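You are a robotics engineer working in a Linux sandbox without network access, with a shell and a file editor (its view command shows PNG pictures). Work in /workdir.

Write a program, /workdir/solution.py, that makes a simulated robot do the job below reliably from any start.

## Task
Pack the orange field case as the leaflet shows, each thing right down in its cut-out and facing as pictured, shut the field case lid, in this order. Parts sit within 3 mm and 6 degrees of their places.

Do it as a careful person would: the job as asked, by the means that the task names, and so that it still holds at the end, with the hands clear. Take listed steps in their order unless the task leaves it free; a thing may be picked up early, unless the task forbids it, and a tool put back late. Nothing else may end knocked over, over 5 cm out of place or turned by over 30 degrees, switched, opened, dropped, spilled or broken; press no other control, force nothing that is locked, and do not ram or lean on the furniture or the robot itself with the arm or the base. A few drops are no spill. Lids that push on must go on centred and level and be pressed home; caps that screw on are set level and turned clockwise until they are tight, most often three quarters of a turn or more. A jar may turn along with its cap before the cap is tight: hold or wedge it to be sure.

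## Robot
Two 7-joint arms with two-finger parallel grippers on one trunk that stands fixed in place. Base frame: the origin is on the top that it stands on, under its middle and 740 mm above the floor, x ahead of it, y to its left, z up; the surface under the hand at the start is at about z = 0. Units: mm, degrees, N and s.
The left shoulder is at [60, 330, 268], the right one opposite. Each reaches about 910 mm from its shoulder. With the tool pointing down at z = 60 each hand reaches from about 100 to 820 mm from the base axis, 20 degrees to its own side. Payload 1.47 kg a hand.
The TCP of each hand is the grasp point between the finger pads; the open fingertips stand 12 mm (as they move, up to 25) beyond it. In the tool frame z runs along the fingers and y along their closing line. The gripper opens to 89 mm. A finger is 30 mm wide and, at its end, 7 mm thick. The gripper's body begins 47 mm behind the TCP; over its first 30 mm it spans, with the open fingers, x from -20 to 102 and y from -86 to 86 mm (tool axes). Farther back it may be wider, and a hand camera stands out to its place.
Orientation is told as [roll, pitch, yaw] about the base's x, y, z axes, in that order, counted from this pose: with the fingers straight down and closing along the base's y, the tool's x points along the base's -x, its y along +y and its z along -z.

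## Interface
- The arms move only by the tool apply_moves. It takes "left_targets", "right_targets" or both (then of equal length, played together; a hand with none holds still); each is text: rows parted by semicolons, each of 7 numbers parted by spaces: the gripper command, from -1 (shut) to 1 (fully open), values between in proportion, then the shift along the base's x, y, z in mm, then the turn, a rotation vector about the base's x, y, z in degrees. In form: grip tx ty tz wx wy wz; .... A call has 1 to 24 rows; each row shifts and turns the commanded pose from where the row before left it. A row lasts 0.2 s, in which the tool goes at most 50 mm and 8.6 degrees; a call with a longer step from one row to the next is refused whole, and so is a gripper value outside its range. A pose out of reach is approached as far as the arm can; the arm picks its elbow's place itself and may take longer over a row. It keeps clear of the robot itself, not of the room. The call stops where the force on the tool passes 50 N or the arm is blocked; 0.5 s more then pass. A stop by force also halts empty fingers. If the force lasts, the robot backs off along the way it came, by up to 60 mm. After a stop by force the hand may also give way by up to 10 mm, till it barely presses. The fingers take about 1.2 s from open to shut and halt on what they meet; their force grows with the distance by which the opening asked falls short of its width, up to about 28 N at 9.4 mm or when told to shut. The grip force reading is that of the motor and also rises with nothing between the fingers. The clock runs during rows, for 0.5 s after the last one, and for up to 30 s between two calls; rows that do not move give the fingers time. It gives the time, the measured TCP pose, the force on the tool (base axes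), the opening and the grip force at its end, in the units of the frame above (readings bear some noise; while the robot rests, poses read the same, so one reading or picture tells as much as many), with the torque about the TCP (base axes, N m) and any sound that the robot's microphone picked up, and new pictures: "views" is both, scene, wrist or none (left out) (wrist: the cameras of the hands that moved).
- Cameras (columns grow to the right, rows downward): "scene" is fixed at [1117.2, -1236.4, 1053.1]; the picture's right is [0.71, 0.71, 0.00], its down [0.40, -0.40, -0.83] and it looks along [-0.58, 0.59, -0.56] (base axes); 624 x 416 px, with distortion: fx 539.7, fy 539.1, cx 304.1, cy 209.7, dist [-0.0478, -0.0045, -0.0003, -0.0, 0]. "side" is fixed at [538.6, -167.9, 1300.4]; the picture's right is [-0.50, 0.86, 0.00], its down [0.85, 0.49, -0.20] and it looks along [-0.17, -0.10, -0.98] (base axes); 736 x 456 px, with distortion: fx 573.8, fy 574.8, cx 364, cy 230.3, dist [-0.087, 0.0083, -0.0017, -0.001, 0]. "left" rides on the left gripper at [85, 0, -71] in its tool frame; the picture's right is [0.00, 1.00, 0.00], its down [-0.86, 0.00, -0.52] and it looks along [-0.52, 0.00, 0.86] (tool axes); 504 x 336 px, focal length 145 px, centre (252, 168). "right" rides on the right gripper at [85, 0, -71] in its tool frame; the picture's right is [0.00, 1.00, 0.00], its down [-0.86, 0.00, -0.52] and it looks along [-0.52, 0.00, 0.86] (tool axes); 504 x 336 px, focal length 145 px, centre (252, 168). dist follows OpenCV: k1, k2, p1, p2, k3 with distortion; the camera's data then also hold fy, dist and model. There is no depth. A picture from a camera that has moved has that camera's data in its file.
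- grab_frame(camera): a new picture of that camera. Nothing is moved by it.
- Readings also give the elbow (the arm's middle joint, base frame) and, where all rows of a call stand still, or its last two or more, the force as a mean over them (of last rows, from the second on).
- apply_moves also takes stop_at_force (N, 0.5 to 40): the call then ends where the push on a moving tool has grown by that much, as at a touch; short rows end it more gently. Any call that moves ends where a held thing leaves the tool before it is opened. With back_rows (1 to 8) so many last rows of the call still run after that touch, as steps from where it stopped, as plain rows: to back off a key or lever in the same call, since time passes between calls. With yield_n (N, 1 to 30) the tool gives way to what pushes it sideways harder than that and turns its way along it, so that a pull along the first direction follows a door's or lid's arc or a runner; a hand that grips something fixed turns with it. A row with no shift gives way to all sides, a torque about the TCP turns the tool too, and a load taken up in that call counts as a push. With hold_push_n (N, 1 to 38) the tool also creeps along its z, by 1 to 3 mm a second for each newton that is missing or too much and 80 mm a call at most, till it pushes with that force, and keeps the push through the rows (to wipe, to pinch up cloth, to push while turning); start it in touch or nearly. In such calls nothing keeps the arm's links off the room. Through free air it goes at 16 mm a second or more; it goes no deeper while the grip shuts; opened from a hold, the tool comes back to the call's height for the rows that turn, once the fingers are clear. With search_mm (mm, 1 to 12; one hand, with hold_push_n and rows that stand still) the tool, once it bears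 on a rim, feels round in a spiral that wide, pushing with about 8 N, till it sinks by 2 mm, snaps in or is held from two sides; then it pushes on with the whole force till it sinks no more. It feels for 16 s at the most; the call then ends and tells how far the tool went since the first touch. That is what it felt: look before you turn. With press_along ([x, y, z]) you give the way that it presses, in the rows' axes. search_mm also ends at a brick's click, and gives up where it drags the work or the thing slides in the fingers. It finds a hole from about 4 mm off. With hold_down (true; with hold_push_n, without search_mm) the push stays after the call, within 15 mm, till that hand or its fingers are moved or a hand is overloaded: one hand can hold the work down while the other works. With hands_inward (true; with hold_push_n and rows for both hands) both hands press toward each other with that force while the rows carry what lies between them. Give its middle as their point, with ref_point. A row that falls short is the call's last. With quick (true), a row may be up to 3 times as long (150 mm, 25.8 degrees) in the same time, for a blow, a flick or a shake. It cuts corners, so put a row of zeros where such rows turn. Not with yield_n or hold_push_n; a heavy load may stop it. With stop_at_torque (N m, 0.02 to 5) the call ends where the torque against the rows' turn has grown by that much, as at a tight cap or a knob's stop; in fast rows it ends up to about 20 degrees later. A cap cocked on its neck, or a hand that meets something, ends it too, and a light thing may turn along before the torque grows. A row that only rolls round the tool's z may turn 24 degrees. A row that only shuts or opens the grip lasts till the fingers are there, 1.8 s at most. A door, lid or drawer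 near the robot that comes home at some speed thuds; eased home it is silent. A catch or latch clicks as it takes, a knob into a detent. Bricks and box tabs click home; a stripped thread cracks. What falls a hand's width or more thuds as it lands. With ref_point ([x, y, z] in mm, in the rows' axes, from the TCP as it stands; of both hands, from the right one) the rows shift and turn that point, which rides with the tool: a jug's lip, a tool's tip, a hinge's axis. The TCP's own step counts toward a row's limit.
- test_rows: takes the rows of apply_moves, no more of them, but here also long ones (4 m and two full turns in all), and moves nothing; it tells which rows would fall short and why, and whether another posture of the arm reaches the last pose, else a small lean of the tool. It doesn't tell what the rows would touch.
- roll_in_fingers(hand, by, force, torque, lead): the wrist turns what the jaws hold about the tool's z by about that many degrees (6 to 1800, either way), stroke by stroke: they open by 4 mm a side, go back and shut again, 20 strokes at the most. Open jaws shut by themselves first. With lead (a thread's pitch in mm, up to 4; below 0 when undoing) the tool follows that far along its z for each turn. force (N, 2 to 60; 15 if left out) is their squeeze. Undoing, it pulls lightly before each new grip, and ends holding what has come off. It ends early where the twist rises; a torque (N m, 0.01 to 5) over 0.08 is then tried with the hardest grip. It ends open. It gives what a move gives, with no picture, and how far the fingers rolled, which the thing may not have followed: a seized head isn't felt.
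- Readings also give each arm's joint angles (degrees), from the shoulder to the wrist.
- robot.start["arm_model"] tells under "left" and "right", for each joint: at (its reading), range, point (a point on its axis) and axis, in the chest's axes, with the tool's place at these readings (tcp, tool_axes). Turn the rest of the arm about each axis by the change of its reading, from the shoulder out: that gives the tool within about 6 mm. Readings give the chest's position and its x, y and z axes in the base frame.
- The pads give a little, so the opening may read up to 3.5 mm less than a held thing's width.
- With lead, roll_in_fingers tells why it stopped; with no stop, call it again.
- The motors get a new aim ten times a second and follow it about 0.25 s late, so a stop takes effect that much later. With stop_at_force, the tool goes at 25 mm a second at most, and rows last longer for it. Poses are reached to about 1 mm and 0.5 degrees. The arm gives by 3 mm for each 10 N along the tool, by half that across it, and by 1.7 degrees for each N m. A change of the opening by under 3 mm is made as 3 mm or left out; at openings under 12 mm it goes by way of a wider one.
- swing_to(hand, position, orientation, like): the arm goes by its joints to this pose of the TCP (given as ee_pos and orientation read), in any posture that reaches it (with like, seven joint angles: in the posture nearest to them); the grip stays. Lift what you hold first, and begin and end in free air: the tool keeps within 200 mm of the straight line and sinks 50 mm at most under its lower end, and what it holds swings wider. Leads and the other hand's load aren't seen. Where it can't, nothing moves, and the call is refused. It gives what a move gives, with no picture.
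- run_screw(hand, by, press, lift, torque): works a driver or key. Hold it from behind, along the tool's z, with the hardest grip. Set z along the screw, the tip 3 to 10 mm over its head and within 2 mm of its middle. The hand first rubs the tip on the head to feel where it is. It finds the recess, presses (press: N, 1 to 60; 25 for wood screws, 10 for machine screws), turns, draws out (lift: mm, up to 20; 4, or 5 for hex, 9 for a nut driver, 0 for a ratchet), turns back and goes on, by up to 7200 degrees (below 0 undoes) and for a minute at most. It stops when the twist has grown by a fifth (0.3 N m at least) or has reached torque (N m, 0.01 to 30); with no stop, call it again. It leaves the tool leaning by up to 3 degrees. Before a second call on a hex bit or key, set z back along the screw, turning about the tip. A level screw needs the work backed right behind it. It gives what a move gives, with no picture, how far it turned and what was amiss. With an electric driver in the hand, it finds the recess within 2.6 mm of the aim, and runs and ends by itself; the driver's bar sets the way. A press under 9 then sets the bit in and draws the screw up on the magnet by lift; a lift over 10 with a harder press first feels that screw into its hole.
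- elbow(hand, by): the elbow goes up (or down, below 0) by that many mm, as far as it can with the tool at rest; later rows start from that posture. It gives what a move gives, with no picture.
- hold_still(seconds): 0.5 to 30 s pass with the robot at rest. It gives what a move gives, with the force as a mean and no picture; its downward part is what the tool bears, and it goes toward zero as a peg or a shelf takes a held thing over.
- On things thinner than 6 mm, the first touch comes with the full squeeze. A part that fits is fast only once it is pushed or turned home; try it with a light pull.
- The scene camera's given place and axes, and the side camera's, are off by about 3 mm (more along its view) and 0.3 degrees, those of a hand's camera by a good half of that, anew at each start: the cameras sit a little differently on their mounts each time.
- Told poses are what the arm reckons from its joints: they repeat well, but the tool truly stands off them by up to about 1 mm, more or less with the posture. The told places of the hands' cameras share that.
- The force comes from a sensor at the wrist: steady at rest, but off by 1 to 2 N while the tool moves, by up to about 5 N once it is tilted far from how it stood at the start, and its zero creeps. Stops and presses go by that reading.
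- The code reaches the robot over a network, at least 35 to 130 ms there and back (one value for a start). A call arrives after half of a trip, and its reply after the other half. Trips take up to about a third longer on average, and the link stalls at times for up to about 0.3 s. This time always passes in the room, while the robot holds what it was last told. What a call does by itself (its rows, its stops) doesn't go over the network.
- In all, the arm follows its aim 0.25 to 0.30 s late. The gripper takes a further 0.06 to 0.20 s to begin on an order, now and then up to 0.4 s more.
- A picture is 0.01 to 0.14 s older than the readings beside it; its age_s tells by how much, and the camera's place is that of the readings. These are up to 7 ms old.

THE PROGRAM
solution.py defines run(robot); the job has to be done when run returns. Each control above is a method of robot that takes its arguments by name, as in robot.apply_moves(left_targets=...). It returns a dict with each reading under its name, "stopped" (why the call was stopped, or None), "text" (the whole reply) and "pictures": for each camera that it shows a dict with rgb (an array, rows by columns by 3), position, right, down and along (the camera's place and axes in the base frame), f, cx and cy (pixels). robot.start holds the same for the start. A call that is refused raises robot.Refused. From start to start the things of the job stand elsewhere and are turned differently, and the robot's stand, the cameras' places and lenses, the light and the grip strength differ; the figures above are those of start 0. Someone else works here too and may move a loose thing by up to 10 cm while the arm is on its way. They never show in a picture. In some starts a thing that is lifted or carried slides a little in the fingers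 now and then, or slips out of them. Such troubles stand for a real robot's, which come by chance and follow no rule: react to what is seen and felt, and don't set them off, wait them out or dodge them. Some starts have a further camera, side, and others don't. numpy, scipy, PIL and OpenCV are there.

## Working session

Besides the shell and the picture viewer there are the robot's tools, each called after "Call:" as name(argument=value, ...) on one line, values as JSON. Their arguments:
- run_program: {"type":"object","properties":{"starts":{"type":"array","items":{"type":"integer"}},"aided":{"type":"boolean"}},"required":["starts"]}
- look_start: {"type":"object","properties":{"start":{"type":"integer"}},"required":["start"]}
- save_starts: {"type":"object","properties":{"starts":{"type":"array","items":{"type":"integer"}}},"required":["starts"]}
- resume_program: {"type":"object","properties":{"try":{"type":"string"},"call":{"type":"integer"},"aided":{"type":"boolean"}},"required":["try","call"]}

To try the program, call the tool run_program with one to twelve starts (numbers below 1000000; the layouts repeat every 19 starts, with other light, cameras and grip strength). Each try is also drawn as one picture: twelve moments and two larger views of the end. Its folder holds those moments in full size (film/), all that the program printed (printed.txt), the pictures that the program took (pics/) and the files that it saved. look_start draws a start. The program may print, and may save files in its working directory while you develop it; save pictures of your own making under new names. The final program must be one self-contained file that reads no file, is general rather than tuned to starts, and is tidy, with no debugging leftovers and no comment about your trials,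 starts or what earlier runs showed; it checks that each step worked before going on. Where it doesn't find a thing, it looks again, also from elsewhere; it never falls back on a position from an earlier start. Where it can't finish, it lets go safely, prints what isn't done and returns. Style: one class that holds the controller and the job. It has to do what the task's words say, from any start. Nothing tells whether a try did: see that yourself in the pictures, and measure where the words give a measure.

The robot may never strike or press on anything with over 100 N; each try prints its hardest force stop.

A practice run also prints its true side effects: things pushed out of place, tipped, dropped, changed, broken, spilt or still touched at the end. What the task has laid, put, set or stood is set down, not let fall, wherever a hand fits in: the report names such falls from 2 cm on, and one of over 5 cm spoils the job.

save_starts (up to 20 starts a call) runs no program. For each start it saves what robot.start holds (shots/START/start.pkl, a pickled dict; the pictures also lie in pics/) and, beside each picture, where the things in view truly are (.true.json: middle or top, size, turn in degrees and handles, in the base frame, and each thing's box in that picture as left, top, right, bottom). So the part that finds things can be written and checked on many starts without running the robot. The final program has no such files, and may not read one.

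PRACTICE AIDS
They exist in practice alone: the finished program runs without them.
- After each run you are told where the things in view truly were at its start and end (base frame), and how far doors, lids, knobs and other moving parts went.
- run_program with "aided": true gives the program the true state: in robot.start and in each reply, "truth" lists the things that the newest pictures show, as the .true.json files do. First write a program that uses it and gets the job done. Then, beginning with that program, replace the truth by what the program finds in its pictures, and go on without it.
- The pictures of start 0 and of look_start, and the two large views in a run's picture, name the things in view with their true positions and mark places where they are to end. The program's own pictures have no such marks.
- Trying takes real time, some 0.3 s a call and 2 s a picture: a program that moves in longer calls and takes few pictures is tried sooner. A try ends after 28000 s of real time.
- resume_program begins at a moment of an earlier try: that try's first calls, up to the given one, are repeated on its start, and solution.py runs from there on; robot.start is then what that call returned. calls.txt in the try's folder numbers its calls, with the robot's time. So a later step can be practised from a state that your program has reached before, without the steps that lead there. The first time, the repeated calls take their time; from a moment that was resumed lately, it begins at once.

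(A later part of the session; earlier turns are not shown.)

```bash
cd /workdir; ls; ls src dev; wc -l src/*; cat dev/g2.py; cat dev/rp.py
```

```text
__pycache__
dev
pics
runs
shots
solution.py
src
src_v6
src_v7
start0
dev:
a1.py
a2.py
a3.py
base.py
build.sh
c1.py
c2.py
cal.pkl
cal5.npy
cam.py
casefit.py
cmp1.py
col.pkl
collect.py
core0.py
d1.py
data.py
e.py
e1.py
e2.py
e3.py
ed.py
final.py
g1.py
g2.py
hack1.py
hack2.py
hd.py
layouts.pkl
lg.py
lt.py
m0.py
m1.py
m2.py
m3.py
m4.py
m5.py
mont.py
p1.py
p2.py
p3.py
p4.py
p5.py
p6.py
per.py
q1.py
q2.py
q3.py
q4.py
q5.py
q6.py
rig.py
rp.py
rv.py
st.py
t1.py
t10.py
t11.py
t12.py
t2.py
t3.py
t4.py
t5.py
t6.py
t7.py
t8.py
t9.py
tl.py

src:
1_head.py
2_models.py
3_see.py
4_move.py
5_look.py
6_plan.py
7_job.py
8_debug.py
9_tail.py
  204 src/1_head.py
  138 src/2_models.py
  446 src/3_see.py
  204 src/4_move.py
  118 src/5_look.py
  117 src/6_plan.py
  275 src/7_job.py
   77 src/8_debug.py
    4 src/9_tail.py
 1583 total
from rp import *
run='024_start1025'
s,V=begin(run); s.update_things(V[1:]); fs=files(run)
def vw(I,w=88.7): return [s.make_view(p,p['tool'],w) for p in (pic(fs[i]) for i in I)]
for k in range(4): s.things[k].slot=k; s.things[k].pose=s.place(k)
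t=s.things[4]; t.pose=None
show=lambda P:((P-s.case)[:3,3].round().tolist(),P[2,:3].round(2).tolist(),P[:3,0].round(2).tolist())
p=s.search('pack',vw(range(43,52)),s.board[:2,3],820)
for d in s.dbg: print(d[1].round(),round(d[2],2),round(d[3]),show(d[4]))
print('->',show(p))
ph=s.case@frame((15,-88,66+9.5),turn(0,0,90)@turn(90,0,0))
for P in (p,ph):
  for I in ((52,53),(52,53,54),(52,53,54,55),(58,59),(58,59,60,61)):
    t.pose=P; r=s.measure(t,vw(I)); print(I,r.there,r.certain,r.sharp,np.round(r.dbg,2),show(r.pose))
from rig import *
import json
from PIL import Image
def pic(f):
    c=json.load(open(f[:-3]+'json')); c['rgb']=np.array(Image.open(f).convert('RGB'))
    left,_,right=np.linalg.svd(np.c_[c['right'],c['down'],c['along']]); cam=frame(c['position'],left@right)
    R=np.c_[(0,1,0),(-.857,0,-.515),(-.515,0,.857)]; u,_,w=np.linalg.svd(R)
    c['tool']=cam@np.linalg.inv(frame((85,0,-71),u@w)); return c
def files(run): return sorted(glob.glob('/workdir/runs/%s/pics/*_right.png'%run))[1:]
def begin(run,n=14,gain=1):
    s=Packer(types.SimpleNamespace(start=START)); V=[]
    for f in files(run)[:n]:
        p=pic(f); p['rgb']=np.clip(p['rgb']*np.array(gain),0,255).round(); V.append(s.make_view(p,p['tool'],88.7))
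        if len(V)==1: s.balance_roughly(V[0])
    sc,s.case=s.spot_case(V[0]); s.fit_case(V[:1],(4,2)); s.board=s.case
    sh=s.fit_case(V[:5],(10,5,3,2,1.5),calibrate=True); s.board=s.case; s.score=(sc,sh)
    s.balance(V[1:5]); [s.develop(v) for v in V]; return s,V
def floor_rgb(s,views):
    floor=carry(s.place(0),lattice(np.linspace(-40,40,9),np.linspace(-20,8,5),[-19]))
    rgb=np.concatenate([sample(v.raw,s.project(v,floor))[s.visible(v,floor,[])] for v in views])
    rgb=rgb[rgb[:,1]>=np.median(rgb[:,1])]+1
    return np.median(rgb/rgb[:,1:2],0),np.median(rgb[:,1])
```

```bash
cd /workdir; cat src/1_head.py src/2_models.py
```

```text
"""Packs the field case as its leaflet shows and shuts the lid.

Everything is measured with the right hand's camera. Poses are 4 x 4 matrices in the base frame, in mm
and degrees. A thing's own frame has z up and x toward its front; the case's frame lies on the table
under its middle, with x toward the handle.
"""
from types import SimpleNamespace as Record

import cv2
import numpy as np
from scipy.optimize import least_squares
from scipy.spatial.transform import Rotation

# Heights above the table, and the case's dimensions.
BOARD, FLOOR, FOAM, RIM = 9., 31., 51., 53.
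TRAY, HINGE, LID_OPEN, TAB, PLAY = (202.4, 292.4), (-108., 0., 53.), 102., 48., 1.6

# The leaflet, in its order: thing, its cut-out in the case's frame, the way it faces.
LEAFLET = [('drone', -63, -76, -90),
           ('pack', 15, -126, 0), ('pack', 15, -88, 0), ('pack', 15, -50, 0), ('pack', 15, -12, 0),
           ('hub', 81, -70, -90),
           ('green box', -80, 76, -90), ('purple box', -40, 76, -90),
           ('camera', 8, 46, -90), ('checker', 8, 110, -90),
           ('red pot', 66, 34, 0), ('teal pot', 66, 77, 0), ('pink pot', 66, 120, 0)]

# The greys by which the camera's cast and exposure are judged.
GRIPPER_GREY, FLOOR_GREY = (130, 120, 109), 195

# Colours, in light and in shade: hue and its spread, least and most saturation, least and most brightness.
COLOURS = {'mat': [(145, 13, .29, .65, .08, .58)], 'wood': [(37, 5, .27, .55, .2, 1)], 'orange': [(19, 6, .62, 1, .15, 1)],
           'black': [(0, 180, 0, .4, 0, .27)], 'white': [(0, 180, 0, .1, .42, 1), (40, 10, 0, .17, .6, 1)],
           'grey': [(55, 30, 0, .24, .22, .45)], 'olive': [(125, 28, .09, .22, .27, .85)], 'blue': [(214, 16, .14, .6, .08, 1)],
           'green': [(119, 10, .3, .9, .15, .9)], 'purple': [(274, 14, .22, .8, .1, 1)], 'yellow': [(49, 5, .5, 1, .25, 1)],
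           'teal': [(178, 10, .25, .9, .12, .9)], 'red': [(2, 5, .4, 1, .5, 1), (2, 4, .55, 1, .35, 1), (4, 6, .76, 1, .1, .5)],
           'pink': [(336, 12, .15, .6, .25, 1), (354, 8, .35, .62, .15, .42)]}

# Things: size, how well their colour holds on their walls, and the patches on their tops, the flat top itself
# first (colour, x, y, z, length, width, turn; a turn of None is a disc).
PROPELLER = [('white', 21.05, 1, 18.7, 32.7, 7.4, 4), ('white', -21.05, -1, 18.7, 32.7, 7.4, 4), ('white', 0, 0, 18.6, 5.4, 5.4, None)]
THINGS = {
    'drone': ((120, 55, 38), 0, [('olive', -2.8, 0, 13.5, 109.5, 32, 0), ('black', -17.9, 20.9, 15.7, 51.5, 9, 0),
                                 ('black', -17.9, -20.9, 15.7, 51.5, 9, 0), ('white', -8.1, 0, 17.8, 75.2, 17.3, 0)]),
    'pack': ((74, 19, 35), .5, [('blue', .4, 0, 16.7, 73.6, 18, 0), ('text', -13, 0, 17.5, 34, 7, 0),
                                ('white', 32.6, 0, 17.6, 9.1, 11.9, 0)]),
    'hub': ((96, 22, 36), 0, [('white', 0, 0, 17.1, 93.9, 20, 0)] + [('black', x, 0, 18, 11.6, 4.7, 0) for x in (-33, -11, 11, 33)]),
    'camera': ((44, 28, 41), 0, [('white', 0, 0, 15.6, 43.6, 27.7, 0), ('black', 8.9, 0, 18.8, 18, 18, None),
                                 ('red', -12.1, 0, 17.9, 6.4, 6.4, None)]),
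    'checker': ((52, 26, 36), .5, [('yellow', 0, 0, 16.8, 51.7, 25.7, 0), ('black', -17, 0, 18.4, 7.4, 7.4, None),
                                   ('olive', 7, 0, 18, 30, 16, 0)]),
    **{colour + ' box': ((104, 22, 37), .5, [(colour, 0, 0, 17.9, 103, 21.2, 0)] + PROPELLER) for colour in ('green', 'purple')},
    **{colour + ' pot': ((28, 28, 38), .5, [(colour, 0, 0, 18.4, 27.4, 27.4, None), ('text', 0, 0, 19, 18, 6, 0)])
       for colour in ('red', 'teal', 'pink')}}

# The parts of a thing that is no plain block (colour, middle, size), each with its mirror image on the other side.
PARTS = {'drone': [('olive', (-2.8, 0, -2.5), (109.5, 32, 32)), ('black', (56, 0, -3), (8, 22, 20)),
                   ('olive', (-2, 22.5, -14), (106, 8, 8)), ('olive', (0, 22.5, 4), (94, 8, 7))]}

# Where the hands wait, and the places (x, y and height in the board's frame) from which the table is searched.
PARKED = {'left': (300, 420, 420), 'right': (480, -300, 400)}
CASE_VIEWS = [(10, 0, 200, 180), (20, 40, 120, 260), (20, -40, 120, 100), (-20, 0, 110, 180)]
PACKED_VIEWS = [(20, -70, 130, 180), (20, 70, 130, 180), (-10, -40, 130, 100), (-10, 40, 130, 260)]
TABLE_VIEWS = [(90, -150), (90, -380), (-60, -400), (-50, -270), (20, 0), (90, 110), (60, 330), (-70, 400), (-60, 270)]

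# Ways to come at a thing, the plainest first: the spare opening, and a change in the tool's frame that leans the hand
# away from what is near and keeps the finger on that side shallow and close to the thing.
APPROACHES = [(12, np.zeros(6)), (6, np.zeros(6))] + [
    (spare, np.array((0, side * shift, -lift, side * roll, 0, 0)))
    for spare, shift, lift, roll in ((8, 1.3, 3.4, 12), (12, 2.5, 1.5, 24)) for side in (-1, 1)]

# Offsets along and across the fingers' pads that are tried when a thing meets the rim of its cut-out.
POKES = [(0, 0), (.8, .8), (-.8, -.8), (.8, -.8), (-.8, .8), (2, 0), (-2, 0), (0, 1.8), (0, -1.8)]

# Holds on the lid's tab, while the lid leans back and from there on: the tool's lean, and where on the pads the tab lies.
TAB_HIGH, TAB_LOW = (20, 5, 15), (12, 7, 7)

# Middles of the balls that cover the forearm: back from the wrist, and out to the side on which it bends.
FOREARM = [(0, 0), (0, 28), (0, 55), (35, 15), (35, 55), (70, 10), (70, 52), (105, 5), (105, 42),
           (140, 20), (175, 0), (210, 0), (250, 0), (290, 0)]

# How freely a fit may shift and turn a thing.
ANY_WAY, FLAT = (3, 3, 3, 3, 3, 3), (3, 3, 0, 0, 0, 3)

DOWN = np.diag([-1., 1., -1.])


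def turn(*vector):
    return Rotation.from_rotvec(np.array(vector, float), degrees=True).as_matrix()


def frame(position=(0, 0, 0), axes=np.eye(3)):
    pose = np.eye(4)
    pose[:3, :3], pose[:3, 3] = axes, position
    return pose


def nudge(change):
    """Poses from rows of a shift and a rotation vector."""
    change = np.asarray(change, float)
    pose = np.tile(np.eye(4), change.shape[:-1] + (1, 1))
    axes = Rotation.from_rotvec(change[..., 3:].reshape(-1, 3), degrees=True).as_matrix()
    pose[..., :3, :3], pose[..., :3, 3] = axes.reshape(change.shape[:-1] + (3, 3)), change[..., :3]
    return pose


def moved(pose, change):
    """The pose shifted along, and turned on the spot about, the base's axes."""
    step = nudge(change)
    result = step @ pose
    result[..., :3, 3] = pose[..., :3, 3] + step[..., :3, 3]
    return result


def difference(pose, origin):
    """The change that moves origin to pose."""
    twist = Rotation.from_matrix(pose[:3, :3] @ origin[:3, :3].T).as_rotvec(degrees=True)
    return np.r_[pose[:3, 3] - origin[:3, 3], twist]


def tool_pose(position, angles=(0, 0, 180)):
    return frame(position, Rotation.from_euler('xyz', angles, degrees=True).as_matrix() @ DOWN)


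def tool_angles(pose):
    return Rotation.from_matrix(pose[:3, :3] @ DOWN).as_euler('xyz', degrees=True)


def aim(pose, vectors):
    return np.asarray(vectors) @ np.swapaxes(pose[..., :3, :3], -1, -2)


def carry(pose, points):
    return aim(pose, points) + pose[..., None, :3, 3]


def lattice(xs, ys, zs):
    return np.stack(np.meshgrid(xs, ys, zs, indexing='ij'), -1).reshape(-1, 3).astype(float)


def unit(vectors):
    return vectors / (np.linalg.norm(vectors, axis=-1, keepdims=True) + 1e-12)


def about(pivot, change):
    """The change, given in the pivot's frame, as seen from outside."""
    return pivot @ nudge(change) @ np.linalg.inv(pivot)


def at_pads(change):
    """A change of the tool's pose, made about the middle of the pads' hold."""
    return about(frame((0, 0, 17)), change)


def raised(pose, height):
    return frame((0, 0, height)) @ pose


def drawn_back(tool, distance):
    return tool @ frame((0, 0, -distance))


def fingertip(opening):
    """How far the fingertips stand beyond the TCP."""
    return np.sqrt(55 ** 2 - (opening / 2 - 9) ** 2) - 30


def outline(length, width, disc, step, corner):
    """Points on the border of a rectangle or disc, with their outward directions."""
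    if disc:
        angles = np.linspace(0, 2 * np.pi, max(8, int(np.pi * length / step)), endpoint=False)
        normals = np.c_[np.cos(angles), np.sin(angles), 0 * angles]
        return normals * length / 2, normals
    points, normals = [], []
    for normal in np.array([(1., 0, 0), (-1, 0, 0), (0, 1, 0), (0, -1, 0)]):
        out, along = (length, width) if normal[0] else (width, length)
        reach = max(along / 2 - corner, along / 6)
        for place in np.linspace(-reach, reach, max(2, int(along / step))):
            points.append(normal * out / 2 + place * np.cross(normal, (0, 0, 1)))
            normals.append(normal)
    return np.array(points), np.array(normals)


def sample(image, pixels, mode=cv2.INTER_LINEAR):
    flat = pixels.reshape(-1, 2).astype(np.float32)
    values = cv2.remap(image, np.resize(flat, (len(flat) // 1024 + 1, 1024, 2)), None, mode)
    return values.reshape(-1, *image.shape[2:])[:len(flat)].reshape(pixels.shape[:-1] + image.shape[2:])


class Setback(Exception):
    """A step did not work out."""


class Packer:
    def __init__(self, robot):
        self.robot = robot
        self.now = dict(robot.start)
        self.arms = robot.start['arm_model']
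        self.random = np.random.default_rng(0)
        self.opening = {'left': 89., 'right': 89.}
        self.mount, self.gains = np.eye(4), np.ones(3, np.float32)
        self.case = self.board = None
        self.things = [Record(kind=kind, pose=None, slot=None, tried=[]) for kind, *_ in LEAFLET]
        self.held = None
        self.models = {kind: self.model(kind) for kind in THINGS}

    # ---- What the things and the case look like

    def model(self, kind):
        size, walls, marks = THINGS[kind]
        model = Record(half=np.divide(size, 2), colour=marks[0][0], walls=walls, marks=marks, round=kind.endswith('pot'),
                       parts=PARTS.get(kind))
        border = outline(*size[:2], True, 8, 0)[0] if model.round else lattice([-1, 1], [-1, 1], [0]) * model.half
        model.corners = np.concatenate([border + (0, 0, side * model.half[2]) for side in (-1, 1)])
        flips = [turn(0, 0, 0), turn(180, 0, 0)]
        model.lookalikes = [flip @ turn(0, 0, yaw) for flip in flips for yaw in (range(0, 180, 30) if model.round else (0, 180))]
        two_ways = kind == 'hub' or kind.endswith('box')
        model.equals = [turn(0, 0, yaw) for yaw in (range(0, 360, 15) if model.round else (0, 180) if two_ways else (0,))]
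        lying = [(0, 90, 0)] if model.round else [(90, 0, 0), (-90, 0, 0), (0, 90, 0), (0, -90, 0)]
        model.rests = [turn(*vector) for vector in [(0, 0, 0)] + lying]
        self.add_skin(model)
        self.add_top(model)
        self.add_grasps(model)
        return model

    def add_skin(self, model):
        """Points all over the thing, with their normals, areas and colours."""
        size, parts = 2 * model.half, []
        step = np.sqrt(size @ np.roll(size, 1) / 300)
        for normal in np.r_[np.eye(3), -np.eye(3)]:
            counts = np.where(normal, 1, np.ceil(size / step / (.6 if normal[2] > 0 or model.parts and normal[2] == 0 else 1))).astype(int)
            face = lattice(*[(np.arange(n) + .5) * 2 / n - 1 for n in counts]) + normal
            face += self.random.uniform(-.5, .5, face.shape) / counts * (normal == 0)
            area, outward = np.prod(np.where(normal, 1, size / counts)), np.tile(normal, (len(face), 1))
            if model.round and normal[2]:
                face, outward = (part[np.hypot(*face[:, :2].T) < 1] for part in (face, outward))
            elif model.round:
                outward = unit(face * (1, 1, 0))
                face[:, :2], area = outward[:, :2], area * np.pi / 4
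            parts.append((face * model.half, outward, np.full(len(face), area)))
        model.points, model.normals, model.areas = (np.concatenate(part) for part in zip(*parts))
        model.points[:, 2] = np.minimum(model.points[:, 2], model.marks[0][3])
        model.palette = list(dict.fromkeys(mark[0] for mark in model.marks))
        model.colours = np.zeros(len(model.points), int)
        known = model.normals[:, 2] <= 0
        if model.parts:
            known = self.carve(model, known)
        for mark in model.marks:
            on_mark = (model.normals[:, 2] > 0) & self.covers(mark, model.points)
            known[on_mark], model.colours[on_mark], model.points[on_mark, 2] = True, model.palette.index(mark[0]), mark[3]
        skin = model.points, model.normals, model.areas, model.colours
        model.points, model.normals, model.areas, model.colours = (part[known] for part in skin)

    @staticmethod
    def carve(model, chosen):
        """Moves the chosen points in, onto the outermost of the thing's parts; tells which of them meet one near by."""
        points, normals, known = model.points, model.normals, np.zeros(len(chosen), bool)
        reach = abs(normals) @ model.half - 9
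        for colour, middle, size in model.parts:
            for mirrored in np.multiply(middle, [(1, 1, 1), (1, -1, 1)]):
                out = normals @ mirrored + abs(normals) @ size / 2
                hit = chosen & (out > reach) & (2 * abs(points - mirrored) * (normals == 0) < size).all(1)
                known[hit], reach[hit], model.colours[hit] = True, out[hit], model.palette.index(colour)
        model.points = np.where((normals != 0) & known[:, None], normals * reach[:, None], points)
        return known

    def add_top(self, model):
        """The outlines on the thing's top and around its plain faces, and the top's pattern of light and dark marks."""
        patches = [(frame((x, y, z), turn(0, 0, angle or 0)), length, width, angle is None, min(k, 1))
                   for k, (colour, x, y, z, length, width, angle) in enumerate(model.marks) if colour != 'text']
        body = frame((0, 0, (model.marks[0][3] - model.half[2]) / 2))
        for axes in [] if model.round or model.parts else model.rests[1:] + [turn(180, 0, 0)]:
            length, width, depth = abs(2 * (model.half + body[:3, 3]) @ axes)
            patches.append((body @ frame(axes=axes) @ frame((0, 0, depth / 2)), length - .5, width - .5, False, 0))
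        parts = []
        for pose, length, width, disc, marked in patches:
            points, normals = outline(length, width, disc, 3, 2.5)
            parts.append((carry(pose, points), aim(pose, normals), np.tile(pose[:3, 2], (len(points), 1)), np.full(len(points), marked)))
        model.edges = [np.concatenate(part) for part in zip(*parts)]
        xs, ys = (np.arange(-half, half + 1) for half in np.ceil(model.half[:2] * (.85 if model.round else 1)))
        model.face = lattice(xs, ys, [model.marks[-1][3]]).reshape(len(xs), len(ys), 3)
        pattern = sum(self.covers(mark, model.face) * (-1. if mark[0] in ('black', 'red') else 1.) for mark in model.marks[1:])
        model.pattern = cv2.GaussianBlur(np.float32(pattern), (0, 0), 1)[3:-3, 3:-3]

    def add_grasps(self, model):
        """Tool poses in the thing's frame: square to a face or slanting over an edge, in the middle or near an end."""
        grasps, half = [], model.half
        for across in [1] if model.round else np.flatnonzero(half < 38):
            plane = np.delete(np.eye(3), across, 0)
            lengthwise = plane[(plane @ half).argmax()]
            for angle in np.add.outer((0, 90, 180, 270), (0, 20, 38, 52, 70)).ravel():
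                out = np.round((np.cos(np.radians(angle)), np.sin(np.radians(angle))), 9) @ plane
                depth, reach = abs(out) @ half, lengthwise @ half - 18
                tip = np.sign(out) * np.maximum(13.5 - half, 0) if angle % 90 else out * (depth - np.clip(2 * depth - 23, 12, 18))
                for shift in (0, -reach, reach) if reach > 12 and abs(out @ lengthwise) < .9 else (0,):
                    for closing in np.outer((1, -1), np.eye(3)[across]):
                        axes = np.c_[np.cross(out, closing), closing, -out]
                        tool = frame(tip + shift * lengthwise + out * fingertip(2 * half[across]), axes)
                        if self.gaps(carry(tool, self.body_points()), [(np.eye(4), half)]).min() > 6:
                            grasps.append((tool, 2 * half[across], abs(shift) / 20 + (0, 0, 2)[across] + 2 * (half[across] > 30),
                                           out[2] == 1 and shift == 0 and half[across] < 30))
        model.grasps, model.widths, model.dislike, model.inserting = (np.array(part) for part in zip(*grasps))

    @staticmethod
    def covers(mark, points):
        _, x, y, _, length, width, angle = mark
        local = abs((points - (x, y, 0)) @ turn(0, 0, angle or 0))[..., :2] / (length / 2, width / 2)
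        return np.linalg.norm(local, 2 if angle is None else np.inf, axis=-1) < 1

    def place(self, slot):
        """The pose of the thing that sits in this cut-out."""
        kind, x, y, yaw = LEAFLET[slot]
        return self.case @ frame((x, y, FLOOR + self.models[kind].half[2]), turn(0, 0, yaw))

    def case_edges(self):
        """The tray's inner rim and the rims of the cut-outs, each point with its cut-out's number or -1."""
        points, normals = outline(*TRAY, False, 5, 12)
        parts = [(points + (0, 0, RIM), normals, np.full(len(points), -1))]
        for slot, (kind, x, y, yaw) in enumerate(LEAFLET):
            model = self.models[kind]
            points, normals = outline(*(2 * model.half[:2] + PLAY), model.round, 5, 4)
            pose = frame((x, y, FOAM), turn(0, 0, yaw))
            parts.append((carry(pose, points), aim(pose, normals), np.full(len(points), slot)))
        return [np.concatenate(part) for part in zip(*parts)]

    def case_solids(self):
        """Boxes (pose, half size) for the body, the handle and the hollow lid with its tab."""
        lid = self.case @ frame(HINGE, turn(0, -LID_OPEN, 0))
        body = [((0, 0, FOAM / 2), (105, 150, FOAM / 2)), ((117, 0, 24), (12, 56, 12))]
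        tray = [((108, 0, 27.5), (105, 150, 4.5)), ((211, 0, 16), (2, 150, 16)), ((5, 0, 16), (2, 150, 16)),
                ((108, 148, 16), (105, 2, 16)), ((108, -148, 16), (105, 2, 16)), ((221, 0, 16), (8, 25, 4))]
        return [(base @ frame(middle), np.array(half, float)) for base, boxes in ((self.case, body), (lid, tray)) for middle, half in boxes]

    def room_solids(self):
        """The robot's bases and pole, the wall behind them, and the space in which the leaflet leans."""
        bases = [(frame((60, y, 130)), np.array((62., 62, 130))) for y in (-330, 330)]
        return bases + [(frame((30, 0, 300)), np.array((45., 45, 300))), (self.board @ frame((-670, 0, 400)), np.array((100., 900, 400))),
                        (self.board @ frame((-330, -385, 90), turn(0, -29, 0)), np.array((83., 245, 170)))]

    def thing_solids(self, but=(), margin=0.):
        but = [*but, self.held and self.held.thing]
        return [(thing.pose, self.models[thing.kind].half + margin) for thing in self.things
                if thing.pose is not None and not any(thing is other for other in but)]
```

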